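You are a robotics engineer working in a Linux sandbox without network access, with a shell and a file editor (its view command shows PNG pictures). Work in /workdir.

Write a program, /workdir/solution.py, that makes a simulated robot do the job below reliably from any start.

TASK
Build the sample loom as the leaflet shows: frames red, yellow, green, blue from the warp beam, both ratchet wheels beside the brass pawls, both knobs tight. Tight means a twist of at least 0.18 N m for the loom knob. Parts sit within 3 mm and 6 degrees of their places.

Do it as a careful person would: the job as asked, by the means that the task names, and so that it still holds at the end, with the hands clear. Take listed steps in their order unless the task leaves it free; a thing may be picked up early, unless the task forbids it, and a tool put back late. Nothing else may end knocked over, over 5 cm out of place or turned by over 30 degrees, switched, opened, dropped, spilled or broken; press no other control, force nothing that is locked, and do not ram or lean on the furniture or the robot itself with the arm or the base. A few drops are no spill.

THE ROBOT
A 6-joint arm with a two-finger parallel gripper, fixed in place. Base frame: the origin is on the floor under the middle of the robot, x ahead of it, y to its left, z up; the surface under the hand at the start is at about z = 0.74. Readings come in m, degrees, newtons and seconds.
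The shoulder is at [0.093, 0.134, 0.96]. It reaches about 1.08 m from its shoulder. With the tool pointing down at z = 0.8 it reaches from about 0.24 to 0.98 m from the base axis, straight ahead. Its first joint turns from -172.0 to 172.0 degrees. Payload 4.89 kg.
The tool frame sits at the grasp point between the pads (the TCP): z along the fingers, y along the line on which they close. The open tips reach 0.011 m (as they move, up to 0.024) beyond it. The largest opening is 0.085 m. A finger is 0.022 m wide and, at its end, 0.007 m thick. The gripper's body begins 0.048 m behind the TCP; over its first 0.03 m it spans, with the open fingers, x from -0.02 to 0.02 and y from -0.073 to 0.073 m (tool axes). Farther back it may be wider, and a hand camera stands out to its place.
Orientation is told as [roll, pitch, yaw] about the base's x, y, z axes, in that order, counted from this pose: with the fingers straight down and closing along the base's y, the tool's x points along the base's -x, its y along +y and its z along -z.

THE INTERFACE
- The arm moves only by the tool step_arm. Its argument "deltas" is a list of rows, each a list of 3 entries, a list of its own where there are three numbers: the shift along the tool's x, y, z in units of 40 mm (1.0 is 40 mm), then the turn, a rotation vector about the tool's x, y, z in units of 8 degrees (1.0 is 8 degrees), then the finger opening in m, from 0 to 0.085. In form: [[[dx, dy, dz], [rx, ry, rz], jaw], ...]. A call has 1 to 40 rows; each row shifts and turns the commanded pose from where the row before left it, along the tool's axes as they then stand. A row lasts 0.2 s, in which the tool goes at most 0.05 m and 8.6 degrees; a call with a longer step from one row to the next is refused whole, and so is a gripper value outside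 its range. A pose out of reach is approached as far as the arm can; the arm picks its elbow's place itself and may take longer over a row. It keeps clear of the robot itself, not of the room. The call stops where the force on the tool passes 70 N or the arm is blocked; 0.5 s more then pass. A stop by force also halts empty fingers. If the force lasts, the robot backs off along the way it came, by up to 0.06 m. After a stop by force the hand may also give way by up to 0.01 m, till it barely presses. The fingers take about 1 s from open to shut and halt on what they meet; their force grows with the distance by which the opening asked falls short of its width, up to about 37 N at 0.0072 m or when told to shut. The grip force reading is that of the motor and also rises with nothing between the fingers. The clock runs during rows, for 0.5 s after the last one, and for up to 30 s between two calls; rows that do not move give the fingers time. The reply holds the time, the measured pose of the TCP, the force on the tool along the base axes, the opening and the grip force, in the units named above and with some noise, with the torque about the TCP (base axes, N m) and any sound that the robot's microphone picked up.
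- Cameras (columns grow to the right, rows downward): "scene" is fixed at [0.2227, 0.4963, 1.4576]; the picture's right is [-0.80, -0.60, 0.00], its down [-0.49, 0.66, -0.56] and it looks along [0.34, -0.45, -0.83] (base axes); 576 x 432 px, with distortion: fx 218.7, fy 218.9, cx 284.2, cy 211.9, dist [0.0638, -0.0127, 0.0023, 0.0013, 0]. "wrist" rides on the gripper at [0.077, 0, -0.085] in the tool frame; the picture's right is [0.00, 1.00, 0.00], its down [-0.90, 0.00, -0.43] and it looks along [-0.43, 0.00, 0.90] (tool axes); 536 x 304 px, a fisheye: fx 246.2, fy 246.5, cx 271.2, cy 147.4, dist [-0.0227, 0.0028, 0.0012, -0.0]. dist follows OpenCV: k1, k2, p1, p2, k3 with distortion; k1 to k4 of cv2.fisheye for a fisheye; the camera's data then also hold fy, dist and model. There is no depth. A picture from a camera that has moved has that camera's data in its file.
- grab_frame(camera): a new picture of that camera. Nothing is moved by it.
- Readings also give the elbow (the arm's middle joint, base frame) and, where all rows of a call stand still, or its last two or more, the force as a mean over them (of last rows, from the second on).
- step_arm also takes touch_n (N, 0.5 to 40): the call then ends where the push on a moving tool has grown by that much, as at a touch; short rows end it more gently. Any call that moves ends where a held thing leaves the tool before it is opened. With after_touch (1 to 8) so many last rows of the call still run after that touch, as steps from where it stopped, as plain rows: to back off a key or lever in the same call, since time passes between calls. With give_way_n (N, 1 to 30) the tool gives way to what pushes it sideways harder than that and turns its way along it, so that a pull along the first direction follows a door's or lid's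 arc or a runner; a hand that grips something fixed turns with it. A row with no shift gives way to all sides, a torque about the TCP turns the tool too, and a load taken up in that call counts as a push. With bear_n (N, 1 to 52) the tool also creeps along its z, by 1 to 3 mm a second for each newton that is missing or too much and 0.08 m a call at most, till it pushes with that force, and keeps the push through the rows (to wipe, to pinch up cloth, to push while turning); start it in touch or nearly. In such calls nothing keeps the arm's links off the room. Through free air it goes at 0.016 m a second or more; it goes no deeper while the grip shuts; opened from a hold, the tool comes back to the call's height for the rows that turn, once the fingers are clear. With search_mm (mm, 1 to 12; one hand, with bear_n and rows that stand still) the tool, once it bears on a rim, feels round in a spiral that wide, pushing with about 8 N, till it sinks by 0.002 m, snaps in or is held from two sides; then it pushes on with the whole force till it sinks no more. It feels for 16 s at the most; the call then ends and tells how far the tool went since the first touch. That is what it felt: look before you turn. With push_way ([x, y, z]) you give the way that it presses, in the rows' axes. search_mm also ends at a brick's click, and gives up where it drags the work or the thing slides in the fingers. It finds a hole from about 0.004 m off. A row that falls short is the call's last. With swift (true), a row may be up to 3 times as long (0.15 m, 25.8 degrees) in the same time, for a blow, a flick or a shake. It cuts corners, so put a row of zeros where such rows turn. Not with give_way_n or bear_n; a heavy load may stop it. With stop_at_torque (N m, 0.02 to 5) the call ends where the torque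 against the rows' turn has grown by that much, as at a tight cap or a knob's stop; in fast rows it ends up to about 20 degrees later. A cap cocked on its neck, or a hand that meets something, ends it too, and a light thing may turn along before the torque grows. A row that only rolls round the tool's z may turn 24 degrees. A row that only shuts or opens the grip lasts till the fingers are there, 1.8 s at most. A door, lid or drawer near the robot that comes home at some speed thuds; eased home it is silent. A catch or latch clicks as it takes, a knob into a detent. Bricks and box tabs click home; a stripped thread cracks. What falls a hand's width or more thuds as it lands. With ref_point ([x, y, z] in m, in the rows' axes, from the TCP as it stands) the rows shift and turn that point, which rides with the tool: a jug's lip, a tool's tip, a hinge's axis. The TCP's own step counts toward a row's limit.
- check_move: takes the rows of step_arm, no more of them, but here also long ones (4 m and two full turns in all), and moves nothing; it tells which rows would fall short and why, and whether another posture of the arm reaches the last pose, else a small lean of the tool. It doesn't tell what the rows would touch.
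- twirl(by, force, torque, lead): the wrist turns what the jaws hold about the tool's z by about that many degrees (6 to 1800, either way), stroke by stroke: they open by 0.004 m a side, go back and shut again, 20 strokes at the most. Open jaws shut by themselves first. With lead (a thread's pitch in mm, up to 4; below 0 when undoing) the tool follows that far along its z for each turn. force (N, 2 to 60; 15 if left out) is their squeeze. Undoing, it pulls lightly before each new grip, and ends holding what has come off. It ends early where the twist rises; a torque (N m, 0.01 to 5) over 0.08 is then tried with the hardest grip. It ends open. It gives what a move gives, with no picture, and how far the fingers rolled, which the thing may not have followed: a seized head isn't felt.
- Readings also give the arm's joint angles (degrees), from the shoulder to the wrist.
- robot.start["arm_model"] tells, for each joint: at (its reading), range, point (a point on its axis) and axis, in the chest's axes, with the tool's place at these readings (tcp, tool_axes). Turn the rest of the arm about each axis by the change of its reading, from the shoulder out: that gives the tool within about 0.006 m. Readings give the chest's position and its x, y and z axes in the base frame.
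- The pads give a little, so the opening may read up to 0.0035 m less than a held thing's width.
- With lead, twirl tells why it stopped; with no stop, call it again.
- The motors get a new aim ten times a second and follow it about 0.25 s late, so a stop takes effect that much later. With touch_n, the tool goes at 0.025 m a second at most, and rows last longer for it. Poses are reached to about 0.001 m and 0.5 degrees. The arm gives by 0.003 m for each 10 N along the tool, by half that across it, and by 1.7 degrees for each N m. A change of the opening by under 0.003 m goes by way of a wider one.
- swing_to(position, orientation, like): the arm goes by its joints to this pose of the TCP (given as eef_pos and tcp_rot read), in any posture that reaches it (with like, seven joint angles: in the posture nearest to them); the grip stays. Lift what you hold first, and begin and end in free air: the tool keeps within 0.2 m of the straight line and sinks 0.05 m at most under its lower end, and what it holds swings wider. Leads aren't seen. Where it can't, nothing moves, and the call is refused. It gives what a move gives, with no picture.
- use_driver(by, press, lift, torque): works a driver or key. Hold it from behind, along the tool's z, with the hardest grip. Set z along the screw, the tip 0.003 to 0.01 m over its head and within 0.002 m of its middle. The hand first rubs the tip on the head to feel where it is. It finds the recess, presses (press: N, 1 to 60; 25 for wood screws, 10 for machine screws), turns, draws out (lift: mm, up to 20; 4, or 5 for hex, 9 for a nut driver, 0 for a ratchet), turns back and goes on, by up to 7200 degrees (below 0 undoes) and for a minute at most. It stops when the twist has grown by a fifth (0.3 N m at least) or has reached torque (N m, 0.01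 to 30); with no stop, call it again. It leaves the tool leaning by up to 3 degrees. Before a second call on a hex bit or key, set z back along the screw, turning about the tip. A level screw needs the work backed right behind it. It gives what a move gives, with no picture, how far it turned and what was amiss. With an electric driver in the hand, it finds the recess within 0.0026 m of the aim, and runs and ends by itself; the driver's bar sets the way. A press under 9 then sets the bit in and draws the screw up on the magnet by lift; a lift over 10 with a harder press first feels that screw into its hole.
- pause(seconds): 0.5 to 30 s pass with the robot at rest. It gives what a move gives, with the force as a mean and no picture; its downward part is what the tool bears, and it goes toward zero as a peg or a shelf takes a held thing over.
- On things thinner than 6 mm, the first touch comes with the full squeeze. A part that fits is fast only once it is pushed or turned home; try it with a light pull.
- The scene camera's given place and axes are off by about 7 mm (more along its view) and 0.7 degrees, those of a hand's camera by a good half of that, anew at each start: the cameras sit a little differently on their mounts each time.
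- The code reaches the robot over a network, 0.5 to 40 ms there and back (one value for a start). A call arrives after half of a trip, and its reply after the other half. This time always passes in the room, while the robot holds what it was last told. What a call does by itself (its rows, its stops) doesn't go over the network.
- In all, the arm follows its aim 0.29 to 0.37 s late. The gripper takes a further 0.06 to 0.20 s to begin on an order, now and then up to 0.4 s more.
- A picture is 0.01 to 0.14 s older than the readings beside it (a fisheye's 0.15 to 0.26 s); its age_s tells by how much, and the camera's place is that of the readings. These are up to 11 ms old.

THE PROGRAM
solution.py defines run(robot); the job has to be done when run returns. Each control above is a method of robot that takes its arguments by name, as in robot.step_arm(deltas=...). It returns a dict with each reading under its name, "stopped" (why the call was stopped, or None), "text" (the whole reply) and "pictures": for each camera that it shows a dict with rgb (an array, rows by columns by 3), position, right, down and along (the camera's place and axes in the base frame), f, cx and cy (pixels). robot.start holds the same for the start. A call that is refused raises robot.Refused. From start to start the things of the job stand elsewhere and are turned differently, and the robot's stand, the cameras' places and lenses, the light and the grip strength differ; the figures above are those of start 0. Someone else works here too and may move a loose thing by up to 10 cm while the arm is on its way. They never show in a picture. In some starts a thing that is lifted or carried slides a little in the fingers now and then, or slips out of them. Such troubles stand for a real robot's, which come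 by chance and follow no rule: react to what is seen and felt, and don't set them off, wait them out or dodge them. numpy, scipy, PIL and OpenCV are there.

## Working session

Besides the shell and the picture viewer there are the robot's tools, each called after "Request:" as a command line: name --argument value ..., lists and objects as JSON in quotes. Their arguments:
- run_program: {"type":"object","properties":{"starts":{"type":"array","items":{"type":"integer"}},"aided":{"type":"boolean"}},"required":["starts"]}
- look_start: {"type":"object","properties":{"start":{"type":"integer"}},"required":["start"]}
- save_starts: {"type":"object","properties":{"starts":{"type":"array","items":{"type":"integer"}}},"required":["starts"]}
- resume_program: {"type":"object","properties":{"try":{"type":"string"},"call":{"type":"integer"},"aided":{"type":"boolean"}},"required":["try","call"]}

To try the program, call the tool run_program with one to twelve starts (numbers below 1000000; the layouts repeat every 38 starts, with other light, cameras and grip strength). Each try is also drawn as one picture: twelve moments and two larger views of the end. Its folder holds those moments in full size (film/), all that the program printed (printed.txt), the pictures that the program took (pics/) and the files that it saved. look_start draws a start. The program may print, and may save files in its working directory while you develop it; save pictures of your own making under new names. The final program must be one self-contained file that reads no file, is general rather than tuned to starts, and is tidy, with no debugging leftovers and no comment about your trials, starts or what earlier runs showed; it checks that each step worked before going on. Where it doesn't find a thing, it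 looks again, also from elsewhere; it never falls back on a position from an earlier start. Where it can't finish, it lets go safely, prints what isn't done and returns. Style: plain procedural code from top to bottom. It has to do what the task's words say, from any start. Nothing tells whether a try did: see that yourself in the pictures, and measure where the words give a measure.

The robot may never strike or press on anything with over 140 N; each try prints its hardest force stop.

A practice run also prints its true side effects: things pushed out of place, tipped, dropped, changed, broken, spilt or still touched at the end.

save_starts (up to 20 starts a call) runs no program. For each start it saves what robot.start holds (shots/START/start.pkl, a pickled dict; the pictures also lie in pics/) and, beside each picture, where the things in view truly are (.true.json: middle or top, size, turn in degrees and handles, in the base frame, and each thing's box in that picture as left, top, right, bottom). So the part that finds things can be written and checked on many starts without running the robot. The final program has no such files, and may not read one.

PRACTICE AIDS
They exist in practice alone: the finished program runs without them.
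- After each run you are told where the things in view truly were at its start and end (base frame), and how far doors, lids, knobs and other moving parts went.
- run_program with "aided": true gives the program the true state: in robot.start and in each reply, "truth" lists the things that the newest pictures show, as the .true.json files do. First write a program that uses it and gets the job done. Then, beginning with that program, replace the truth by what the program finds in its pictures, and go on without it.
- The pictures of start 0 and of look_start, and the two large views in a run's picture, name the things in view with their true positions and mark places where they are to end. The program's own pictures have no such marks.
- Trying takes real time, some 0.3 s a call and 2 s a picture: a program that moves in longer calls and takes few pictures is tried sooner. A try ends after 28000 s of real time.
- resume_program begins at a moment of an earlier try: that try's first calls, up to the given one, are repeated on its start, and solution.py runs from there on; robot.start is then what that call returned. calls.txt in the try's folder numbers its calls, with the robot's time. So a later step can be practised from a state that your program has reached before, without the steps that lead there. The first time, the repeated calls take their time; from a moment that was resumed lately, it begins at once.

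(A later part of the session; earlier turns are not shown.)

```bash
cd /workdir; cat src/g_pick.py src/h_place.py
```

```text
# ---------------------------------------------------------------- choosing a grasp

STEEPEST_LEAN = 62
OFFSETS = {"roller": (10, 0, 20, -15, 36, -36), "frame": (0, 8, -8, 16, -18, 28, -28, 40, 50),
           "bar": (8, 0, 20, -15, 36, -36, 55, -55, 72), "knob": (0,)}


def square_in_hand(item, grip):
    """The pads centre the part between them and turn its sides flat against them."""
    grip = spun(item, grip, np.array([0, np.copysign(1, -grip[0, 0]), 0]))
    across = grip[:3, np.abs(grip[1, :3]).argmax()]
    square = twist(np.r_[0, 0, 0, np.cross(across, [0, np.sign(across[1]), 0])]) @ grip
    square[:3, 3] = grip[:3, 3] * [1, 0, 1]
    return square


def ways_into_place(job, item):
    """The poses at which the part is in its place, each with a spin of its own."""
    place = job.loom @ item.place
    if item.kind == "roller":
        return [place @ turn("x", roll) for roll in (0, 10, -10)]
    return [place @ turn("z", spin) for spin in range(0, 360, 30 if item.kind == "knob" else 180)]


def room_in_place(job, item, grip):
    """For each way into its place, the room that the arm has when it holds the part like this."""
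    tools = [way @ inverse(grip) for way in ways_into_place(job, item)]
    if item.kind == "knob" and angle_between(grip[:3, 2], -UP) > 4:
        return np.full(len(tools), -1.0)
    return np.minimum(*[clearance(job, [raised(tool, height) for tool in tools], 2 * item.half[1], but=item)
                        for height in (0, item.drop + 0.03)])


def strain(job, points):
    """How far these points are from the distance at which the arm works best."""
    return np.abs(np.linalg.norm((points - job.shoulder)[..., :2], axis=-1) - 0.52)


def bare_spots(job):
    """Places with bare table around them, within easy reach and with room for the arm above them."""
    points, bare = job.bare
    merit = np.minimum(bare, 0.09) - 0.15 * strain(job, points)
    spots = []
    for _ in range(16):
        spots.append(points[np.unravel_index(merit.argmax(), merit.shape)])
        merit[np.linalg.norm(points - spots[-1], axis=2) < 0.07] = -1
    room = clearance(job, [looking_down(spot + 0.2 * UP, heading(spot), 0) for spot in spots], OPEN)
    return np.array(spots)[room > min(0.03, room.max() - MM)]


def resting_tools(job, item, grip, width, most_turns):
    """Tool poses that set the part down on bare table, at most so many turns from upright, the best first."""
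    load, options = carry(grip, item.shape.points[::7]), []
    for turns, rest in item.rests:
        tool = raised(rest, -carry(rest, item.shape.points)[:, 2].min()) @ inverse(grip)
        if turns > most_turns or angle_between(tool[:3, 2], -UP) > STEEPEST_LEAN:
            continue
        tools = np.array([shift(*spot) @ turn("z", yaw) @ tool for spot in bare_spots(job) for yaw in range(0, 360, 30)])
        centres, radii = hand_and_load(tools, width + 0.02, load)
        cells = (centres - job.bare[0][0, 0]) @ job.bench[:3, :2] / MAP_CELL
        low = centres[..., 2] - radii < TABLE_Z + 0.04
        room = np.where(low, sample(job.bare[1], cells) - radii, 1).min(axis=1)
        room = np.minimum(room, clearance(job, shift(z=0.04) @ tools, width + 0.02, item, load))
        fine = (room > 0.008) & (clearance(job, tools, width + 0.01, item) > 0.5 * MM)
        cost = turns - np.minimum(room, 0.03) + 0.08 * strain(job, tools[:, :3, 3]) + 3e-5 * np.abs(arm_for(job, tools)[1])
        options += zip(cost[fine], tools[fine])
    options.sort(key=lambda option: option[0])
    return [tool for cost, tool in options if cost < options[0][0] + 0.5]


def grasp_options(item, turns, half, turning):
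    """Ways to hold the part, as (cost, offset along it, flip, pitch, roll, air between it and the pads), the best first."""
    ends = max(half[0] / MM - 11, 0) * (item.kind != "knob")
    offsets = (ends, -ends) if turning else [offset for offset in OFFSETS[item.kind] if abs(offset) <= ends]
    flips = range(0, 360, 20) if item.kind == "knob" and turns != 1 else (0, 180)
    rolls = (0, 10, -10, 20, -20, 28, -28, 36, -36) if item.kind == "roller" else (0,)
    pitches = (32, 40, 48, 56) if turning else (0, 8, 16, 24, 32, 40, 48)
    return sorted({(abs(offset - offsets[0]) * 0.5 * (not turning) + pitch + 0.7 * abs(roll) + 20 - air,
                    offset * MM, flip, side * pitch, roll, air * MM)
                   for offset in offsets for flip in flips for roll in rolls for air in (20, 12, 7)
                   for pitch in pitches for side in (1, -1)})


def best_grasp(job, item, stance, progress, like=None):
    """The best grasp of the part in this stance, or None.

    With progress, it takes an upright part straight into its place and brings any other a turn nearer to upright.
    Without, it serves to lay the part somewhere else.
    """
    turns, frame, rest = stance
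    direct = progress and turns == 0
    half = half_sizes(item, rest)
    width = 2 * half[1]
    best = np.inf, None
    for cost, offset, flip, pitch, roll, air in grasp_options(item, turns, half, progress and turns > 0):
        if cost >= best[0]:
            break
        lean = turn("x", roll) @ turn("y", pitch)
        sink = 0.011 * abs(np.sin(pitch * DEG))
        if item.kind == "roller":
            touch = shift(x=-offset) @ lean @ shift(z=-0.01 * (1 - abs(roll) / 60) + sink / 2)
        else:
            depth = -0.004 if item.kind == "knob" else half[2] - 0.0205
            touch = shift(-offset, 0, max(depth, 0.0025 - half[2] + sink)) @ lean
        tool = frame @ turn("z", flip) @ touch @ DOWN @ shift(z=-tip_reach(width))
        _, last, _ = arm_for(job, np.array([tool, job.tool if like is None else like]))
        cost += abs(last[0] - last[1]) / (60 if like is None else 10) + 60 * abs(tool[2, 1]) * (item.kind == "knob")
        cost += 25 * sum(np.abs(tool - other).max(axis=0) @ [3, 0, 3, 100] < 1 for other in job.tried)
        opening = min(width + air, OPEN)
        way = [tool @ shift(z=-back) for back in (0, 0.01, 0.02, 0.04, 0.07)] + [raised(tool, 0.03)]
        if cost >= best[0] or min(clearance(job, way, opening).min(), clearance(job, [tool], width, item)[0]) < 0.5 * MM:
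            continue
        beside = [tool @ shift(x, y, -0.004) for x, y in ((0.004, 0), (-0.004, 0), (0, 0.004), (0, -0.004))]
        cost += max(0, 2 * MM - clearance(job, beside, opening, item).min()) / MM * 4
        grip = square_in_hand(item, inverse(tool) @ item.pose)
        if cost < best[0] and (room_in_place(job, item, grip).max() > 0 if direct
                               else resting_tools(job, item, grip, width, turns - progress)):
            best = cost, SimpleNamespace(tool=tool, opening=opening, width=width, direct=direct)
    return best[1]


def plan_grasp(job, item, like=None):
    for progress, stance in product((True, False), sorted(stances(item, item.pose), key=lambda stance: stance[0])):
        grasp = best_grasp(job, item, stance, progress, like)
        if grasp:
            return grasp
    return None


# ---------------------------------------------------------------- picking up

def look_closely(job, item, grasp):
    """Two pictures of the part: one from aside, one from over the grasp."""
    middle = item.pose[:3, 3]
    aims = [grasp.tool] if grasp else [looking_down(middle + 0.05 * UP, heading(middle) + yaw, tilt)
                                       for tilt in (0, -15, 15, -30, 30) for yaw in (0, 90, -90)]
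    pictures = []
    for views in ([shift(-0.02, side * aside, -back) for back in (0.13, 0.09, 0.17) for aside in (0.07, 0.04)
                   for side in (1, -1)], [shift(z=-back) for back in (0.07, 0.09, 0.05, 0.12)]):
        pictures += picture_from(job, [aim @ view for aim in aims for view in views], 0.004)
    return pictures


def best_way_up(pictures, item, pose, reaches, blockers):
    """The best fit, with its quality, among this pose and those that look much the same from afar."""
    poses = [pose]
    if item.kind == "knob":
        poses += [shift(*pose[:3, 3]) @ turn("z", yaw) @ turn("y", tilt)
                  for tilt in (0, 45, 90, 180) for yaw in range(0, 360, 45 if tilt % 180 else 360)]
    elif item.kind != "frame":
        poses += [pose @ (turn("z", 180) if item.kind == "roller" else turn("x", 90))]
    return max((judge(pictures, item, start, reaches, blockers) for start in poses), key=lambda result: result[1])


def tumbled_fits(job, item, pictures, middle):
    """The poses near this point at which the pictures may show the part, each with its quality, the best first."""
    fits = [best_way_up(pictures, item, pose, (8, 5, 3, 2), assembly(job))
            for pose in tumbled_poses(pictures, item, middle, assembly(job), 6)]
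    return sorted([result for result in fits if not is_taken(job, item, result[0])], key=lambda result: -result[1])


def last_seen(job, item):
    return [] if item.pose is None else [item.pose]


def look_around(job, item):
    """The poses that the part may have near the place to which it has strayed."""
    if item.strayed_to is None:
        return []
    pictures = [picture for spin in (-90, 0, 90) for picture in look_at(job, item.strayed_to, spin, 0.26)]
    fits = tumbled_fits(job, item, pictures, item.strayed_to) if len(pictures) > 1 else []
    return [pose for pose, quality in fits if quality > max(0.15, fits[0][1] / 2)][:3]


def look_everywhere(job, item):
    """The poses that the part may have anywhere on the bench, which is seen from another side at each search."""
    spots = [(along, depth, 0) for depth, way in ((0.1, 1), (0.36, -1)) for along in way * np.linspace(-0.5, 0.5, 5)]
    spin = (0, 90, -90)[job.searches % 3]
    claims = sort_out(job, [picture for spot in carry(job.bench, spots) for picture in look_at(job, spot, spin, 0.3)])
    return [pose for _, owner, pose in claims if owner is item and not is_taken(job, item, pose)][:4]


def exact_pose(job, item, grasp):
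    """The part's pose from close by, or None if it is not where it is taken to be."""
    pictures, blockers = look_closely(job, item, grasp), assembly(job)
    if not pictures:
        return None
    fits = [best_way_up(pictures, item, item.pose, (16, 10, 6, 3, 2), blockers)]
    if item.strayed_to is not None and len(pictures) > 1 and fits[0][1] < 0.62:
        fits += [(pose, quality - 0.05) for pose, quality in tumbled_fits(job, item, pictures, item.pose[:3, 3])
                 if np.linalg.norm(pose[:3, 3] - item.pose[:3, 3]) < 0.05]
    pose, quality = max(fits, key=lambda result: result[1])
    return pose if min(quality, judge(pictures[-1:], item, pose, (2,), blockers)[1]) > GOOD_FIT else None


def locate(job, item):
    """Finds the part, wherever it has got to, and returns a grasp for it, or None if there is no room for one."""
    if job.jaw < OPEN:
        if clearance(job, [job.tool], OPEN, leeway=1)[0] < 0.01:
            move(job, raised(job.aim, 0.04))
        set_jaw(job, OPEN)
    for search in (last_seen, look_around, look_everywhere):
        for guess in search(job, item):
            item.pose = guess
            grasp = plan_grasp(job, item)
            item.pose = exact_pose(job, item, grasp)
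            if item.pose is None:
                item.strayed_to, job.bumps = guess[:3, 3], []
                continue
            for twin in job.parts:
                if twin is not item and twin.shape is item.shape and twin.pose is not None and overlaps(item.pose, twin):
                    twin.pose, twin.strayed_to = None, item.strayed_to
            return plan_grasp(job, item, grasp and grasp.tool)
    job.searches += 1
    raise Setback("it is not to be found")


def back_off(job, trouble):
    move(job, job.tool @ shift(z=-0.05))
    raise Setback(trouble)


def pick_up(job, item, grasp):
    tool, way = grasp.tool, grasp.tool[:3, 2]
    job.jaw = grasp.opening
    job.tried.append(tool)
    if np.linalg.norm(np.cross(job.tool[:3, 3] - tool[:3, 3], way)) > 0.02 or angle_between(job.tool[:3, 0], tool[:3, 0]) > 10:
        travel(job, tool @ shift(z=-0.06))
    settle(job, tool @ shift(z=-0.032), (0, 0, 0.02), 1.2 * MM)
    pose, quality = judge([photo(job)], item, item.pose, (5, 3, 2), assembly(job))
    if quality < 0.3 or np.linalg.norm(np.cross(pose[:3, 3] - item.pose[:3, 3], way)) > 0.004:
        back_off(job, "it is no longer where it was")
    if not feel_towards(job, tool, 0.003, 3.5):
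        if (tool[:3, 3] - job.tool[:3, 3]) @ way > 0.005:
            job.bumps += [(BUMP, job.tool @ shift(0, side * (job.jaw / 2 + 0.0035), tip_reach(job.jaw)) @ DOWN)
                          for side in (1, -1)]
            back_off(job, "a finger met something")
        move(job, job.tool @ shift(z=-0.002))
    set_jaw(job, 0)
    job.grip, job.width = square_in_hand(item, inverse(job.tool) @ item.pose), grasp.width
    if abs(job.gap + 0.0015 - grasp.width) > 0.0035 or check_grip(job, item, photo(job)) < 0.25:
        set_jaw(job, grasp.opening)
        back_off(job, "the fingers did not shut on it as planned")
    job.held = item
    if not feel_towards(job, raised(job.aim, 0.03), 0.006, 10):
        let_go(job, item)
        raise Setback("it does not come free")


def check_grip(job, item, picture):
    """Measures anew how the part sits in the fingers, where it may have slid or tipped, and tells how well it shows.

    A frame held by a bar shows edge-on, so there only its outline is trusted, and only close to where it was.
    """
    edge_on, pads = job.width < 0.01, shift(z=tip_reach(job.gap) - 0.008)
    slips = [(0, 0)] if edge_on else product((0, 0.005, 0.01), (0,) if item.kind == "knob" else (0, -6, 6, -12, 12))
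    fits = []
    for slide, tip in slips:
        grip = pads @ shift(z=slide) @ turn("y", tip) @ inverse(pads) @ job.grip
        fits.append(fit([picture], item.shape, picture.tool @ grip, (0.1 if edge_on else 1.2, 0.5, 4, 0.4, 3, 0.4),
                        (12, 8, 5, 3, 2), assembly(job), pivot=inverse(grip) @ pads, creases=not edge_on))
        if fits[0][1] > 0.6:
            break
    best = max(fits, key=lambda result: result[1])
    pose, quality = best if best[1] > fits[0][1] + 0.18 else fits[0]
    if quality > 0.3:
        job.grip = inverse(picture.tool) @ pose
    return quality


def grip_is_sure(job, item, picture):
    """Measures the grip anew and tells whether the picture leaves no doubt about it.

    Of a frame that is held edge-on, it is the end towards the camera that gives away a tilt.
    """
    before = job.grip
    quality = check_grip(job, item, picture)
    if job.width > 0.01:
        return quality > 0.3
    edges = visible_edges(picture, item.shape, picture.tool @ job.grip, creases=False)
    end = (np.abs(edges.tangents[:, 1]) > 0.9) & (carry(job.grip, edges.points)[:, 0] > 0)
    if end.any() and np.median(match_edges(picture, edges, picture.tool @ job.grip, 2).score[end]) < 0.15:
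        return False
    return quality > 0.62 and angle_between(before[:3, 2], job.grip[:3, 2]) < 3.5


# ---------------------------------------------------------------- putting down

KNOB_TWIST, KNOB_PITCH = 0.26, 1.0
SEAT_FIT = {"roller": 0.3, "frame": 0.56, "bar": 0.45, "knob": 0.35}
SEAT_TOLERANCE = np.array([3.5 * MM, 3 * MM, 6 * MM, 5 * DEG, 5 * DEG, 5 * DEG])
NUDGES = np.array([(0, 0), (0, 0), (0, 0.8), (0, -0.8), (0.8, 0), (-0.8, 0), (0, 1.6), (0, -1.6)])


def let_go(job, item):
    set_jaw(job, job.width + (0.0045 if job.width < 0.01 else 0.01))
    job.held, item.pose = None, job.tool @ job.grip
    back = job.aim @ shift(z=-0.03)
    follow(job, line(job, job.aim, back, 0.006) + line(job, back, raised(back, 0.04), 0.02))


def best_resting_tool(job, item):
    """The tool pose for setting the held part down, if possible so that it can be taken well from there."""
    tools = resting_tools(job, item, job.grip, job.width, 2)
    if not tools:
        raise Setback("there is no room to set it down")
    for tool in tools[:40:3]:
        item.pose = tool @ job.grip
        if best_grasp(job, item, stances(item, item.pose)[0], True):
            return tool
    return tools[0]


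def set_down(job, item):
    """Puts the held part on bare table, as near to upright as the grip allows."""
    tool = best_resting_tool(job, item)
    travel(job, raised(tool, 0.05))
    place = tool @ job.grip
    check_grip(job, item, photo(job))
    tool = place @ inverse(job.grip)
    move(job, raised(tool, 0.02), 0.01)
    feel_towards(job, raised(tool, -0.004), 0.0015, 3.5)
    let_go(job, item)


def check_loom(job, picture):
    """Measures anew where the loom stands and tells whether the picture shows it there."""
    blockers = assembly(job)[1:] + ([(job.held.shape, picture.tool @ job.grip)] if job.held else [])
    pose, quality = fit([picture], LOOM, job.loom, (3, 3, 0.02, 0.01, 0.01, 1), (6, 3, 2), blockers)
    if quality > 0.4:
        job.loom = pose
    return quality


def find_loom_again(job):
    """Looks for a loom that has been moved."""
    pictures = []
    for spin in (0, 60):
        travel(job, looking_down(job.loom[:3, 3] * [1, 1, 0] + 1.04 * UP, heading(job.loom[:3, 3]) + spin, 0))
        pictures.append(photo(job))
    held = [(job.held.shape, picture.tool @ job.grip) for picture in pictures if job.held]
    pose, quality = find_loom(pictures, job.loom[:3, 3], 0.7, held)
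    if quality < 0.25:
        raise Setback("the loom is not to be seen")
    job.loom = pose @ turn("z", 0 if pose[:3, 0] @ job.loom[:3, 0] > 0 else 180)


def best_way_in(job, item):
    """The index of the way into place that leaves the arm room and turns the wrist least."""
    room = room_in_place(job, item, job.grip)
    if room.max() < -0.002:
        raise Setback("it cannot go in as it is held")
    last = arm_for(job, np.array([way @ inverse(job.grip) for way in ways_into_place(job, item)] + [job.tool]))[1]
    spin = np.abs(last[:-1] - last[-1] * (item.kind != "knob")) * (item.kind != "roller")
    return int(np.argmax(np.minimum(room, 0.002) - spin * 1e-6))


def put_in(job, item):
    """Lowers the held part into its place."""
    over_loom = max(item.drop + 0.03, LOOM.high[2] + 0.02 + item.half[2] - item.place[2, 3])
    for _ in range(2):
        choice = best_way_in(job, item)
        travel(job, raised(ways_into_place(job, item)[choice] @ inverse(job.grip), over_loom))
        if check_loom(job, photo(job)) > 0.3:
            break
        find_loom_again(job)
    for nudge in NUDGES:
        move(job, raised(ways_into_place(job, item)[choice] @ inverse(job.grip), item.drop + 0.014), 0.01)
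        picture = photo(job)
        if not grip_is_sure(job, item, picture) and job.doubts < 2:
            job.doubts += 1
            break
        check_loom(job, picture)
        if room_in_place(job, item, job.grip)[choice] < -0.002:
            break
        goal = shift(*job.loom[:3, :2] @ nudge * MM) @ ways_into_place(job, item)[choice] @ inverse(job.grip)
        settle(job, raised(goal, item.drop + 0.005), carry(job.grip, (0, 0, -item.half[2])), 0.5 * MM)
        goal = shift(*(job.aim[:3, 3] - goal[:3, 3]) * [1, 1, 0]) @ goal
        if feel_towards(job, raised(goal, item.drop - 0.005), 0.0012, 3.5):
            if item.drop < 0.02 or move(job, raised(goal, 0.008), 0.004, touch_n=9):
                feel_towards(job, raised(goal, -0.008), 0.0012, 5)
        if job.tool[2, 3] - goal[2, 3] < (0.008 if item.kind == "knob" else 0.006):
            return
    move(job, raised(job.aim, item.drop + 0.03), 0.01)
    raise Setback("it does not go in as it is held")


def tighten(job, item):
    """Screws the knob down till the twist rises, and tells whether it then holds that twist."""
    stud, job.held = carry(job.tool, job.grip[:3, 3]), None
    for _ in range(6):
        take_reading(job, job.robot.twirl(by=720, force=15, torque=KNOB_TWIST, lead=KNOB_PITCH))
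        job.aim = job.tool
        if "twist" in (job.reading["stopped"] or ""):
            take_reading(job, job.robot.twirl(by=60, force=15, torque=KNOB_TWIST, lead=KNOB_PITCH))
            job.aim = job.tool
            if "twist" in (job.reading["stopped"] or ""):
                return True
        job.jaw = job.gap
        upright = shift(*stud[:2], job.tool[2, 3]) @ turn("z", lean_and_yaw(job.tool)[1]) @ DOWN
        move(job, upright)
    return False


def seated(job, item):
    """Whether a new picture shows the part in its place."""
    picture = photo(job)
    check_loom(job, picture)
    place = job.loom @ item.place
    pose, quality = fit([picture], item.shape, place, (3, 3, 3, 1, 3, 1), (8, 5, 3, 2), assembly(job))
    job.seat = quality, inverse(place) @ pose
    return quality > SEAT_FIT[item.kind] and (np.abs(untwist(inverse(place) @ pose)) < SEAT_TOLERANCE).all()
```

```bash
cd /workdir; cat src/i_room.py src/k_run.py; cat dev/z_debug.py; cat dev/ed.py; cat dev/show.sh
```

```text
# ---------------------------------------------------------------- making room

def in_the_way(job, item):
    """A loose part that alone keeps the hand from this one, or None."""
    for other in job.parts:
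        if other is item or other.done or other.pose is None or np.linalg.norm((other.pose - item.pose)[:3, 3]) > 0.15:
            continue
        pose, other.pose = other.pose, None
        grasp = plan_grasp(job, item)
        other.pose = pose
        if grasp and plan_grasp(job, other):
            return other
    return None


def freest_step(job, item):
    """The short level step that takes the part farthest from the things around it."""
    steps = np.array([carry(turn("z", yaw), (0.045, 0, 0)) for yaw in range(0, 360, 20)])
    points = carry(item.pose, item.shape.points[::5])
    swept = np.vstack([points + share * step for step in steps for share in (0.3, 0.6, 1)])
    room = np.min([distance_to(shape, carry(inverse(pose), swept)) for shape, pose in obstacles(job, item)[1:]], axis=0)
    room = room.reshape(len(steps), -1)
    return steps[(np.minimum(room, 0.06).mean(axis=1) + np.minimum(room.min(axis=1), 0.02)).argmax()]


def drag_clear(job, item):
    """Presses on the part with shut fingers and drags it to where it has more room."""
    step = freest_step(job, item)
    tools = np.array([shift(*carry(item.pose, (along * item.half[0], 0, 0))) @ turn("z", yaw) @ turn("y", lean)
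                      @ DOWN @ shift(z=-tip_reach(0))
                      for along in (0, 0.6, -0.6) for lean in (0, 20, -20, 35, -35) for yaw in range(0, 360, 30)])
    room = np.min([clearance(job, shift(*share * step) @ tools @ shift(z=-back), 0, item)
                   for share in (0, 0.5, 1) for back in (0.008, 0.06)], axis=0)
    if room.max() < 0.002:
        raise Setback("there is no room to take it")
    tool = tools[np.minimum(room, 0.004).argmax()]
    set_jaw(job, 0)
    travel(job, tool @ shift(z=-0.06))
    item.pose, item.strayed_to = None, item.pose[:3, 3] + step
    feel_towards(job, tool, 0.002, 3.5)
    move(job, shift(*step) @ job.aim @ shift(z=0.0012), 0.003, touch_n=12)
    move(job, job.aim @ shift(z=-0.06))


def make_room(job, item):
    """Takes away what keeps the hand from the part, or else draws the part out."""
    other = in_the_way(job, item)
    grasp = other and locate(job, other)
    if grasp:
        pick_up(job, other, grasp)
    else:
        drag_clear(job, item)


# ---------------------------------------------------------------- the job

def new_job(robot):
    start, raw = robot.start, robot.start["pictures"]["wrist"]
    job = SimpleNamespace(robot=robot, jaw=OPEN, held=None, grip=None, width=None, loom=None, bench=None, leaflet=None,
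                          bare=None, bumps=[], tried=[], doubts=0, searches=0, parts=parts_list(),
                          shoulder=np.add(start["chest position"], start["arm_model"]["point"][0]))
    take_reading(job, start)
    job.aim = job.tool
    job.lens = SimpleNamespace(focal=np.array([raw["f"], raw["fy"]]), centre=np.array([raw["cx"], raw["cy"]]),
                               dist=np.array(raw["dist"]), mount=inverse(job.tool) @ camera_pose(raw),
                               correction=np.eye(4), margin=19, greys=[])
    return job


def begin(job):
    for _ in range(3):
        try:
            return get_bearings(job)
        except Setback as setback:
            print(f"Looking round: {setback}")
    raise Setback("the loom and its parts could not be made out")


def build_in(job, item):
    """Brings one part into its place, trying anew after each setback."""
    job.bumps, job.tried, job.doubts, job.searches = [], [], 0, 0
    for _ in range(16):
        try:
            if job.held:
                set_down(job, job.held)
                job.tried = []
            grasp = locate(job, item)
            if grasp is None:
                make_room(job, item)
                continue
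            pick_up(job, item, grasp)
            if not grasp.direct:
                continue
            put_in(job, item)
            fast = item.kind != "knob" or tighten(job, item)
            let_go(job, item)
            item.done = fast and seated(job, item)
            if item.done:
                return
            print(f"{item.name}: it does not sit right")
        except Setback as setback:
            print(f"{item.name}: {setback}")
            if job.searches > 2:
                break
    raise Setback(f"the {item.name} could not be put in")


def stand_back(job):
    """Sets down whatever is still held and takes the hand well clear."""
    try:
        if job.held:
            set_down(job, job.held)
    except Setback:
        if job.held:
            feel_towards(job, raised(job.tool, TABLE_Z - job.tool[2, 3]), 0.004, 3.5)
            let_go(job, job.held)
    if job.loom is not None:
        yaw = heading(job.loom[:3, 3])
        travel(job, looking_down(carry(turn("z", yaw), (0.5, 0, 1.08)), yaw, 0))


def run(robot):
    job = new_job(robot)
    try:
        begin(job)
        for item in job.parts:
            build_in(job, item)
    except (Setback, robot.Refused) as trouble:
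        print(f"Stopped: {trouble}.")
    try:
        stand_back(job)
    except (Setback, robot.Refused) as trouble:
        print(f"The hand is not clear: {trouble}.")
    missing = [item.name for item in job.parts if not item.done]
    print("Not done: " + ", ".join(missing) + "." if missing else "The loom is built.")


# ---- development wrappers (never part of the final file)
import pickle, time, copy, functools, traceback
np.set_printoptions(precision=2, suppress=True, linewidth=200)
_D = SimpleNamespace(n=0, pics=0, log=None, job=None, truth=None, t0=time.time(), depth=0, drop=None)
def _log(*a):
    if _D.log is None: _D.log = open('log.txt', 'w')
    print(' ' * _D.depth + ' '.join(str(x) for x in a), file=_D.log, flush=True)
def _desc(T): return f'{T[:3,3]*1000} yaw {heading(T[:3,0]):.2f} tilt {angle_between(T[:3,2],UP):.1f}'
def _six(T): return untwist(T) / np.array([MM] * 3 + [DEG] * 3)
class _Robot:
    def __init__(s, r): s.r = r; s.start = r.start; s.Refused = r.Refused
    def __getattr__(s, name):
        f = getattr(s.r, name)
        def g(**k):
            if name == 'step_arm' and _D.drop is not None and _D.job.held and (_D.drop < len(k['deltas'])):
                rows = [[r[0], r[1], r[2] if i < _D.drop else min(_D.job.width + 0.008, .085)] for i, r in enumerate((k['deltas'] + [[[0,0,0],[0,0,0],0]] * 3)[:_D.drop + 3])][:40]
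                _D.drop = None; f(deltas=rows); q = f(deltas=[[[0, 0, 0], [0, 0, 0], 0.0]]); q['stopped'] = 'FORCED DROP'
            else:
                if name == 'step_arm' and _D.drop is not None and _D.job.held: _D.drop -= len(k['deltas'])
                q = f(**k)
            _D.n += 1
            if 'truth' in q: _D.truth = q['truth']
            if name == 'grab_frame': _D.raw = q['pictures']
            elif 'eef_pos' in q:
                o = {a: b for a, b in k.items() if a != 'deltas'}
                _log(f"#{_D.n} {name} rows {len(k.get('deltas', []))} {o} t {q.get('time')} p {np.array(q['eef_pos'])*1000} r {q['tcp_rot']} F {q['contact_force']} T {q['wrist_torque']} gap {q['finger_gap']*1000:.1f} {q['grasp_force']}", q['stopped'] or '',
                     *[l for l in q['text'].split('\n') if 'sound' in l.lower() or 'heard' in l.lower() or name not in ('step_arm', 'pause') and not l.startswith(('time', 'eef', 'tcp', 'contact', 'wrist', 'finger_', 'grasp', 'elbow', 'chest', 'truth'))])
            return q
        return g
def _state(job):
    return dict(loom=job.loom, bench=job.bench, leaflet=job.leaflet, lens=copy.deepcopy(job.lens), held=job.held and job.held.name, grip=job.grip, tool=job.tool, gap=job.gap, jaw=job.jaw,
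                parts={p.name: (p.pose, p.done) for p in job.parts}, call=_D.n, width=job.width, shoulder=job.shoulder)
def _wrap(name, after=None, quiet=False):
    f = globals()[name]
    def g(*a, **k):
        it = [x.name for x in a if hasattr(x, 'kind')]
        if not quiet: _log('>', name, *it); _D.depth += 1
        t = time.process_time()
        try: r = f(*a, **k)
        except Setback as e:
            _log('!! Setback', name, e); raise
        finally:
            if not quiet: _D.depth -= 1
        if after: after(r, *a, **k)
        if time.process_time() - t > 3 and not quiet: _log('<', name, f'cpu {time.process_time()-t:.0f}s')
        return r
    globals()[name] = g
def _photo(r, job):
    _D.pics += 1; r.n = _D.n
    pickle.dump(dict(_state(job), raw=_D.raw['wrist'], truth=_D.truth), open(f'p{_D.n:04d}.pkl', 'wb'))
    _log(f'#{_D.n} photo', *([(t['centre'], t['yaw'], t['tilt']) for t in _D.truth or [] if 'knob' in t['name'] and t['centre'][2] > 0.85]))
def _tr(name, pose):
    name = 'cross beam' if 'cross' in name else 'loom knob' if 'knob' in name else name
    ts = [t for t in _D.truth or [] if t['name'] == name]
    if not ts: return ''
    t = min(ts, key=lambda t: np.linalg.norm(pose[:3, 3] - t['centre']))
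    return f"truth d {(pose[:3,3]-t['centre'])*1000} dyaw {wrap(heading(pose[:3,0])-t['yaw']-(0 if name=='loom frame' else 90)):.1f} tilt {t['tilt']}"
def _place(job, item):
    name = 'cross beam' if 'cross' in item.name else 'loom knob' if 'knob' in item.name else item.name
    ts = [t for t in _D.truth or [] if t['name'] == name]; lo = [t for t in _D.truth or [] if t['name'] == 'loom frame']
    if not ts or not lo: return ''
    t = min(ts, key=lambda t: np.linalg.norm((job.loom @ item.place)[:3, 3] - t['centre']))
    return f"truth d {((np.array(t['centre']) - lo[0]['centre']) @ job.loom[:3, :3] + [0, -.002 * (item.kind != 'roller'), .068] - item.place[:3, 3]) * 1000} tilt {t['tilt']}"
def _judge(r, pictures, item, pose, reaches, *a):
    if reaches[0] != 8 and (item.kind != 'knob' or reaches[0] != 16 or r[1] > 0.55): _log('judge', len(pictures), f'q {r[1]:.2f}', _desc(r[0]), _tr(item.name, r[0]))
_wrap('photo', _photo, True)
_wrap('judge', _judge, True)
_wrap('calibrate', lambda r, job: _log('calib', _six(job.lens.correction), _desc(job.loom), _tr('loom frame', job.loom @ shift(z=.068))))
_wrap('sort_out', lambda r, job, p: [_log(i.name, None if i.pose is None else _desc(i.pose) + _tr(i.name, i.pose)) for i in job.parts if not i.done])
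_wrap('plan_grasp', lambda r, job, item, *a: _log('grasp', *([_six(inverse(stances(item, item.pose)[0][1]) @ r.tool @ DOWN), f'open {r.opening*1000:.0f} direct {r.direct} turns {stances(item, item.pose)[0][0]}'] if r else [None])))
_wrap('seated', lambda r, job, item: _log(f'seat {r} q {job.seat[0]:.2f}', _six(job.seat[1]), _place(job, item)) if hasattr(job, 'seat') else _log('seat', r), True)
_wrap('check_grip', lambda r, job, item, p, *a: _log(f'grip q {np.round(r, 2)}', _six(job.grip @ DOWN), _tr(item.name, p.tool @ job.grip)), True)
_wrap('grip_is_sure', lambda r, *a: r or _log('DOUBT'), True)
_wrap('tumbled_fits', lambda r, job, item, *a: [_log(f'tumbled q {q:.2f}', _desc(p), _tr(item.name, p)) for p, q in r[:3]], True)
_wrap('check_loom', lambda r, job, p, *a: _log(f'loom q {np.round(r, 2)}', _desc(job.loom), _tr('loom frame', job.loom @ shift(z=.068))), True)
_wrap('settle', lambda r, job, goal, pt, *a: _log('settled', _six(inverse(goal @ shift(*pt)) @ job.tool @ shift(*pt))), True)
for _n in WRAPPED:
    if _n in globals(): _wrap(_n)
_run, _new_job = run, new_job
def new_job(robot):
    _D.job = _new_job(robot); return _D.job
def run(robot):
    try: (globals().get('dev_run') or _run)(_Robot(robot))
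    except Exception:
        _log(traceback.format_exc()); print(traceback.format_exc()[-200:])
    _log(f'real {time.time()-_D.t0:.0f}s cpu {time.process_time():.0f}s calls {_D.n} pics {_D.pics}')
    if _D.job: pickle.dump(dict(_state(_D.job), bare=_D.job.bare), open('end.pkl', 'wb'))
def sub(f,a,b):
    f='/workdir/src/'+f if '/' not in f else f
    s=open(f).read(); assert s.count(a)==1,(f,a,s.count(a)); open(f,'w').write(s.replace(a,b))
def between(f,a,b,new):
    f='/workdir/src/'+f if '/' not in f else f
    s=open(f).read(); i=s.index(a); j=s.index(b,i) if b else len(s); open(f,'w').write(s[:i]+new+s[j:])
#!/bin/bash
# show.sh run 'from' [n]
awk "/$2/,0" /workdir/runs/$1/log.txt | grep -v '> travel\|> plan_grasp\|> creep\|photo$' | sed -e 's/step_arm //' -e 's/{} //' -e 's/stopped in row/STOP/' -e 's/: the force on the tool changed.*/ touch/' -e 's/, / /g' -e 's/  */ /g' | cut -c1-${W:-170} | head -${3:-60}
```

```bash
cd /workdir; cp -r src dev/src_v5; cat dev/tools.py; cat dev/t_lost2.py; cat dev/x8.py; cat dev/stats.py; ls runs | tail -25; df -h /workdir | tail -1
```

```text
import pickle,glob,json,time,sys
from PIL import Image
exec(''.join(open(f).read() for f in sorted(glob.glob('/workdir/src/*.py'))))
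np.set_printoptions(precision=2,suppress=True,linewidth=160)
def mk_lens(h=None):
    mount=shift(0.0771,0,-0.0843); mount[:3,:3]=Rotation.from_matrix(np.array([[0,1,0],[-0.9028,0,-0.4301],[-0.4301,0,0.9028]]).T).as_matrix()
    return SimpleNamespace(focal=np.array([246.2,246.5]),centre=np.array([271.2,147.4]),dist=np.array([-0.0227,0.0028,0.0012,0]),mount=mount,correction=np.eye(4) if h is None else twist(h),margin=19 if h is None else 7,greys=[])
def ld(lens,f):
    d=pickle.load(open(f,'rb')); p=prepare(lens,d['pictures']['wrist'],d['finger_gap']); p.truth=d.get('truth'); return p
def draw(pic,items,z=3,crop=None,reach=3,gamma=0.7,mask=False):
    im=(255*(np.clip(pic.rgb,0,255)/255)**gamma).astype(np.uint8)
    if mask: im[cv2.morphologyEx(pic.free,cv2.MORPH_GRADIENT,np.ones((2,2)))>0]=(255,0,255)
    im=cv2.resize(im,None,fx=z,fy=z,interpolation=cv2.INTER_CUBIC); allp=[]
    for shape,pose in items:
        e=visible_edges(pic,shape,pose)
        if not len(e.points): continue
        m=match_edges(pic,e,pose,reach); px=project(pic,carry(pose,e.points)); allp.append(px)
        for q,o,s in zip(px,m.offset,m.score):
            c=(0,255,0) if abs(o)<0.9 and s>0.15 else (255,0,0) if s>0.15 else (0,120,255)
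            cv2.circle(im,tuple(((q+.5)*z-.5).round().astype(int).tolist()),1,c,-1)
    if crop and allp:
        a=np.vstack(allp);c=((a.min(0)+a.max(0))/2*z).astype(int);w,h=crop
        x=int(np.clip(c[0]-w//2,0,im.shape[1]-w));y=int(np.clip(c[1]-h//2,0,im.shape[0]-h));im=im[y:y+h,x:x+w]
    elif crop: im=im[:crop[1],:crop[0]]
    return np.ascontiguousarray(im)
def grid(ims,n,f='/tmp/a.png'):
    ims=list(ims)+[ims[0]*0]*(-len(ims)%n)
    Image.fromarray(np.vstack([np.hstack(ims[i:i+n]) for i in range(0,len(ims),n)])).save(f)
def label(im,t):
    cv2.putText(im,str(t),(4,16),0,0.5,(255,255,0),1); return im
def desc(T): return f'{T[:3,3]*1000} yaw {heading(T[:3,0]):.2f} tilt {angle_between(T[:3,2],np.array([0,0,1.])):.1f}'
six=lambda T: untwist(T)/np.array([MM]*3+[DEG]*3)
def st(run,n):
    """picture and job state saved by the debug wrapper"""
    d=pickle.load(open(f'/workdir/runs/{run}/p{n:04d}.pkl','rb'))
    job=SimpleNamespace(**{k:d[k] for k in 'loom bench leaflet lens grip tool gap jaw shoulder'.split()},parts=parts_list(),bumps=[],tried=[],held=None,width=d.get('width')); job.aim=job.tool
    try: job.bare=pickle.load(open(f'/workdir/runs/{run}/end.pkl','rb')).get('bare')
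    except OSError: pass
    for p in job.parts:
        p.pose,p.done=d['parts'][p.name]
        if p.name==d['held']: job.held=p
    pic=prepare(job.lens,d['raw'],d['gap']); pic.truth=d['truth']; job.by={p.name:p for p in job.parts}
    return pic,job
def photos(run): return sorted(int(f[-8:-4]) for f in glob.glob(f'/workdir/runs/{run}/p0*.pkl'))
exec(open('/workdir/dev/t_lost.py').read().split("\nif __name__")[0])
seen=set(); ims=[]
for run,name,kind,ns in lost(sorted(os.path.basename(r) for r in glob.glob(f'/workdir/runs/{sys.argv[1]}'))):
    if (run,name) in seen or len(ns)<2 or kind!='look_around': continue
    seen.add((run,name))
    if 'FAILED '+name not in open(f'/workdir/runs/{run}/log.txt').read(): continue
    pic,job=st(run,ns[1]); tn='cross beam' if 'cross' in name else 'loom knob' if 'knob' in name else name
    ts=[t for k in ns for t in pickle.load(open(f'/workdir/runs/{run}/p{k:04d}.pkl','rb'))['truth'] if t['name']==tn]
    ts=[t for t in ts if not any(p.done and np.linalg.norm((job.loom@p.place)[:3,3]-t['centre'])<.008 for p in job.parts)]
    t=min(ts,key=lambda t:np.linalg.norm(pic.tool[:3,3]-t['centre'])) if ts else None
    print(len(ims),run[4:],name[:9],ns,t and (carry(inverse(job.loom),t['centre'])*1000).round(),t and t['tilt'])
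    c=project(pic,[t['centre']])[0]*2 if t else np.array([536,304]); im=draw(pic,[],2); cv2.circle(im,tuple(c.astype(int).tolist()),4,(255,0,255),1)
    x=int(np.clip(c[0]-170,0,im.shape[1]-340)); y=int(np.clip(c[1]-140,0,im.shape[0]-280))
    ims.append(label(np.ascontiguousarray(im[y:y+280,x:x+340]),f'{len(ims)}: {run[9:]} {name[:9]}'))
grid(ims,5)
def dev_run(robot):
    job=new_job(robot); begin(job); rng=np.random.default_rng(int(abs(job.loom[0,3])*1e6)); res=[]
    globals()['print']=lambda *a,**k: _log(*a,'' ) if 'file' not in k else __import__('builtins').print(*a,**k)
    for item in job.parts:
        d=_D.drop=int(rng.integers(4,36)) if rng.random()<(0.7 if item.kind=='knob' else 0.45) else None; _log('=== drop',item.name,d or 0)
        try: build_in(job,item); res.append('+' if d else '.')
        except Setback as e:
            res.append('F' if d else 'f'); _log('=== FAILED',item.name)
            stand_back(job); photo(job)
            if item.name=='castle board': break
    stand_back(job); __import__('builtins').print(''.join(res))
import re,sys,glob,numpy as np
np.set_printoptions(precision=1,suppress=True,linewidth=200)
num=lambda s:[float(x) for x in re.findall(r'-?\d+\.?\d*',s)]
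rows={}
for r in sorted(glob.glob(f'/workdir/runs/{sys.argv[1]}_*')):
    item=None
    for l in open(r+'/log.txt'):
        m=re.match(r'\s*> (pick_up|put_in) (.*)',l)
        if m: item=m.group(2); d=rows.setdefault(item,{}).setdefault(r.split('_')[-1][5:],{}); stage=m.group(1); d['n']=d.get('n',0)
        if item is None: continue
        if 'grip q' in l and 'truth d' in l:
            d['g0' if stage=='pick_up' else 'g1']=(num(l.split('grip q')[1])[0],num(l.split('truth d')[1])[:3]); d['n']+=stage=='put_in'
        if l.lstrip().startswith('seat'):
            d['seat']=num(l.split(' q ')[1])[:7]; d['t']=num(l.split('truth d')[1])[:3] if 'truth d' in l else None
for item,rs in rows.items():
    print(item)
    for s,d in rs.items():
        g=lambda k: f"{d[k][0]:.2f} {np.array(d[k][1])}" if k in d else '-'
        print(f"  {s:>3} n{d['n']} g0 {g('g0'):24} g1 {g('g1'):24} seat", f"{d['seat'][0]:.2f} {np.array(d['seat'][1:])}" if 'seat' in d else '')
019_start1
019_start12
019_start13
019_start17
019_start2
019_start6
020_start6
021_start1
021_start11
021_start12
021_start13
021_start14
021_start15
021_start16
021_start18
021_start3
021_start4
022_start1
022_start10
022_start11
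022_start16
022_start2
022_start6
022_start7
022_start8
/dev/vda        252G  7.7G   74G  10% /
```

```bash
cd /workdir; export OMP_NUM_THREADS=1; python3 dev/stats.py 021 2>&1 | head -60
```

```text
warp beam
    1 n1 g0 0.69 [ 1.6 -0.9 -0.8]    g1 0.67 [ 1.6  2.2 -0.1]    seat 0.76 [-0.2  0.3 -0.6 -0.   1.2  0. ]
   12 n1 g0 0.54 [ 1.9 -0.1 -1.1]    g1 0.62 [ 0.  -1.4 -1. ]    seat 0.72 [-1.5  0.6 -1.2  0.   0.6  0.3]
   13 n1 g0 0.53 [ 0.5 -1.  -0.4]    g1 0.60 [-1.7  1.  -0.5]    seat 0.73 [ 0.5  0.5 -0.3 -0.  -0.3 -0.2]
   14 n1 g0 0.57 [ 1.2 -1.6 -0.8]    g1 0.62 [-2.  -1.4 -0.8]    seat 0.71 [-0.3 -0.5 -0.5  0.   0.6  0. ]
   15 n1 g0 0.68 [ 1.1 -0.6  0.1]    g1 0.65 [-2.2  1.   0.2]    seat 0.74 [ 0.4 -0.4 -0.3 -0.   0.6 -0.1]
   16 n1 g0 0.53 [ 1.1 -1.2 -0.5]    g1 0.52 [-2.1 -0.2 -1.4]    seat 0.69 [-0.3 -0.4 -0.9 -0.  -0.5 -0. ]
   18 n1 g0 0.68 [ 1.2 -0.5 -0.3]    g1 0.67 [ 1.6 -0.8 -0.8]    seat 0.73 [-0.6 -0.3 -0.3  0.   0.5 -0. ]
    3 n1 g0 0.58 [ 2.1 -1.6 -0.9]    g1 0.63 [ 1.1  1.9 -0.9]    seat 0.77 [-0.2  0.2 -0.2 -0.   0.9 -0.1]
    4 n1 g0 0.63 [ 1.6 -1.2 -0.2]    g1 0.60 [1.1 1.  0.5]       seat 0.78 [-0.4  0.1 -0.6 -0.   0.5  0.1]
take-up roller
    1 n1 g0 0.82 [ 1.6 -1.  -0.6]    g1 0.73 [ 1.4  1.7 -0.6]    seat 0.82 [ 0.8 -0.6 -0.1  0.   1.1  0.2]
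   12 n1 g0 0.59 [-0.3  2.  -1.8]    g1 0.63 [-0.4 -1.8 -0.8]    seat 0.65 [-2.2 -0.1 -0.1  0.   0.4  0.1]
   13 n1 g0 0.79 [ 0.7 -1.7 -0.6]    g1 0.72 [-2.1  0.2 -0.8]    seat 0.73 [ 0.6 -0.5 -0.2 -0.   0.6 -0.2]
   14 n1 g0 0.66 [ 0.7  0.6 -3.9]    g1 0.65 [-1.  -0.5 -1. ]    seat 0.77 [ 0.9 -0.5 -0.3  0.  -0.5  0.2]
   15 n1 g0 0.78 [-1.5 -1.  -1. ]    g1 0.69 [-2.   1.7 -1.1]    seat 0.70 [ 1.1 -0.2 -0.8  0.  -0.8 -0. ]
   18 n1 g0 0.74 [ 0.2  2.8 -0.8]    g1 0.62 [ 0.5 -0.8 -0.7]    seat 0.81 [-0.7  0.   0.8 -0.  -0.9 -0.1]
    3 n2 g0 0.81 [-0.5 -2.4 -0.6]    g1 0.72 [ 1.   1.3 -1.2]    seat 0.67 [ 0.9 -0.8 -0.6  0.  -0.2 -0.1]
    4 n1 g0 0.70 [1.9 0.6 0. ]       g1 0.62 [ 1.2  1.6 -0.8]    seat 0.78 [-0.9 -0.3  0.  -0.   0.8 -0.3]
red heddle frame
    1 n1 g0 0.84 [ 0.4 -0.2 -1.3]    g1 0.94 [ 0.3 -0.2 -0.5]    seat 0.96 [-1.4 -0.4  0.4 -0.  -0.5  0.3]
   12 n1 g0 0.98 [ 0.7  0.9 -0.5]    g1 0.90 [ 0.8  0.4 -1.3]    seat 0.96 [-0.8  0.1 -0.1 -0.1  0.5 -0.1]
   13 n1 g0 0.98 [-0.8  0.  -0.3]    g1 0.92 [-1.   0.2 -0.6]    seat 0.97 [-0.7 -0.2 -1.3 -0.  -0.2  0.4]
   14 n1 g0 0.94 [-0.2 -0.4 -0.7]    g1 0.71 [ 0.1  0.9 -0.4]    seat 0.91 [ 0.4 -0.8 -0.5  0.1  0.4 -0. ]
   15 n1 g0 0.82 [-1.4  1.4 -0.5]    g1 0.79 [-0.3  0.2 -1. ]    seat 0.93 [-0.2 -0.6 -1.3  0.  -0.1  0.2]
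   18 n1 g0 0.96 [ 0.5  1.4 -0.5]    g1 0.91 [-0.6  0.4  0.4]    seat 0.95 [ 0.2  1.4 -1.2  0.6 -1.1 -0.1]
    3 n1 g0 0.98 [ 0.3 -0.5 -0.1]    g1 0.90 [0.1 0.4 0.1]       seat 0.93 [ 0.4 -0.4 -0.3  0.  -0.3  0.1]
    4 n1 g0 0.96 [ 1.  -0.5 -1.1]    g1 0.74 [-0.7  0.1  0.1]    seat 0.96 [-0.  -0.4 -0.3  0.  -0.5 -0.1]
yellow heddle frame
    1 n1 g0 0.84 [ 0.6 -0.1 -0.9]    g1 0.94 [-0.6 -0.1 -1.4]    seat 0.88 [-0.2  0.1  0.1  0.   1.2 -0.2]
   12 n1 g0 0.99 [0.5 0.9 0. ]       g1 0.92 [ 1.1  0.5 -0.4]    seat 0.95 [-1.4 -0.5  1.3  0.   1.6 -0. ]
   13 n1 g0 0.99 [-0.8  0.9 -0.2]    g1 0.96 [-0.5  0.1 -0.1]    seat 0.99 [ 0.6  0.2 -0.2 -0.  -0.7 -0.2]
   14 n1 g0 0.97 [-0.6  0.6  0. ]    g1 0.92 [-0.8  0.6  0.1]    seat 0.98 [ 0.7  0.3  1.3 -0.1 -0.4 -0.2]
   15 n2 g0 0.93 [ 0.   1.  -0.7]    g1 0.88 [-0.7  0.8 -1.3]    seat 1.00 [ 1.5  0.4 -0.4 -0.  -0.4 -0. ]
   18 n1 g0 0.99 [-0.3  0.8 -0.3]    g1 0.97 [ 0.1  1.1 -0.2]    seat 1.00 [-0.2  0.4  0.2 -0.   1.  -0. ]
    3 n1 g0 0.99 [ 0.3  0.6 -0.2]    g1 0.92 [ 0.9 -0.3 -0.1]    seat 0.88 [-0.2 -0.3  0.4  0.  -0.3 -0. ]
    4 n1 g0 0.95 [ 0.7 -0.9 -0.1]    g1 0.71 [-0.6 -0.9 -0. ]    seat 0.99 [-0.3  0.1  1.1 -0.   0.1 -0.1]
green heddle frame
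    1 n1 g0 0.98 [ 1.3 -0.2 -0.6]    g1 0.89 [ 0.5 -0.4 -0.5]    seat 0.94 [ 0.1  0.1 -0.1  0.1 -1.1 -0. ]
   12 n2 g0 0.92 [ 0.4  1.2 -0.5]    g1 0.94 [ 1.1 -0.1 -0.5]    seat 0.91 [-1.3 -0.   1.   0.   1.1  0. ]
   13 n1 g0 0.94 [-0.5 -0.2 -0.1]    g1 0.97 [-0.8  0.4  0.6]    seat 0.95 [-0.3  0.4 -0.9 -0.1 -0.2 -0.1]
   14 n1 g0 0.98 [ 0.3  0.5 -0.6]    g1 0.89 [ 0.2 -0.6 -0.3]    seat 0.87 [-0.5 -0.4  1.5  0.1  1.3 -0. ]
   15 n2 g0 0.88 [-0.5  1.4 -0.5]    g1 0.94 [-0.4  0.9 -0.5]    seat 0.94 [-0.5 -0.3 -2.  -0.   0.9 -0.4]
   18 n1 g0 0.91 [ 0.2  0.5 -0.2]    g1 0.91 [-0.6  0.8 -0.5]    seat 0.94 [-0.7  0.7 -0.1  0.1  1.1  0.1]
    3 n1 g0 0.93 [ 0.6 -0.2 -0.1]    g1 0.88 [0.  0.3 1.9]       seat 0.94 [ 0.6  0.1 -0.  -0.  -0.3 -0. ]
    4 n1 g0 0.94 [ 0.5 -0.4 -1.9]    g1 0.76 [-0.7 -0.1 -0.7]    seat 0.95 [-0.3 -0.3 -0.3  0.  -0.5  0.1]
blue heddle frame
    1 n1 g0 0.97 [ 0.9 -0.3 -0.4]    g1 0.87 [ 0.7 -0.2 -0.3]    seat 0.95 [ 0.9  0.  -0.7  0.1  0.1  0. ]
   12 n1 g0 0.95 [ 0.8  1.2 -0.5]    g1 0.91 [ 0.5  0.1 -0.4]    seat 0.94 [-0.9  0.6  1.8  0.2  1.6 -0. ]
   13 n1 g0 0.95 [-0.1  0.2 -0.4]    g1 0.87 [-0.6  0.3 -0. ]    seat 0.85 [-0.5  0.6 -0.2 -0.  -0.4 -0.2]
   14 n1 g0 0.96 [-0.6  0.1 -0.6]    g1 0.98 [-0.1 -0.3  0.2]    seat 0.97 [-0.8  0.1  1.1  0.   1.5 -0.3]
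   15 n1 g0 0.94 [ 0.2  1.1 -0.4]    g1 0.92 [ 0.1  0.5 -1.2]    seat 0.85 [ 0.  -0.1  0.5  0.  -1.3 -0.3]
   18 n1 g0 0.95 [-0.1  0.8 -0.7]    g1 0.92 [-0.2  0.3 -0.9]    seat 0.96 [-0.6  0.4  0.4 -0.1  0.5  0.1]
    3 n1 g0 0.99 [-0.2  0.1  0. ]    g1 0.95 [ 0.3 -0.5  0.2]    seat 0.93 [ 1.1 -0.5 -0.   0.  -0.5  0. ]
    4 n1 g0 0.93 [ 0.7 -0.2 -0.6]    g1 0.73 [-0.6 -0.6  0.1]    seat 0.92 [-0.7  0.8  0.1 -0.1  0.6  0. ]
reed
    1 n1 g0 0.74 [ 0.9 -0.1 -1.1]    g1 0.90 [ 0.2 -0.2 -0.2]    seat 0.93 [ 0.5 -0.7 -1.1  0.1  0.4  0. ]
   12 n2 g0 0.73 [1.8 0.4 1.1]       g1 0.90 [ 0.4 -0.8  0.8]    seat 0.95 [ 0.4 -0.  -1.5  0.1 -0.3 -0.2]
   13 n1 g0 0.89 [-1.  -0.   0.2]    g1 0.93 [-0.2  0.3 -0.4]    seat 0.97 [-0.4  0.5 -1.1  0.   0.1 -0.1]
   14 n1 g0 0.73 [-0.4  0.2 -0.2]    g1 0.87 [ 0.3 -0.1 -0.5]    seat 0.93 [ 0.3 -0.4 -0.1  0.  -0.1  0.1]
```

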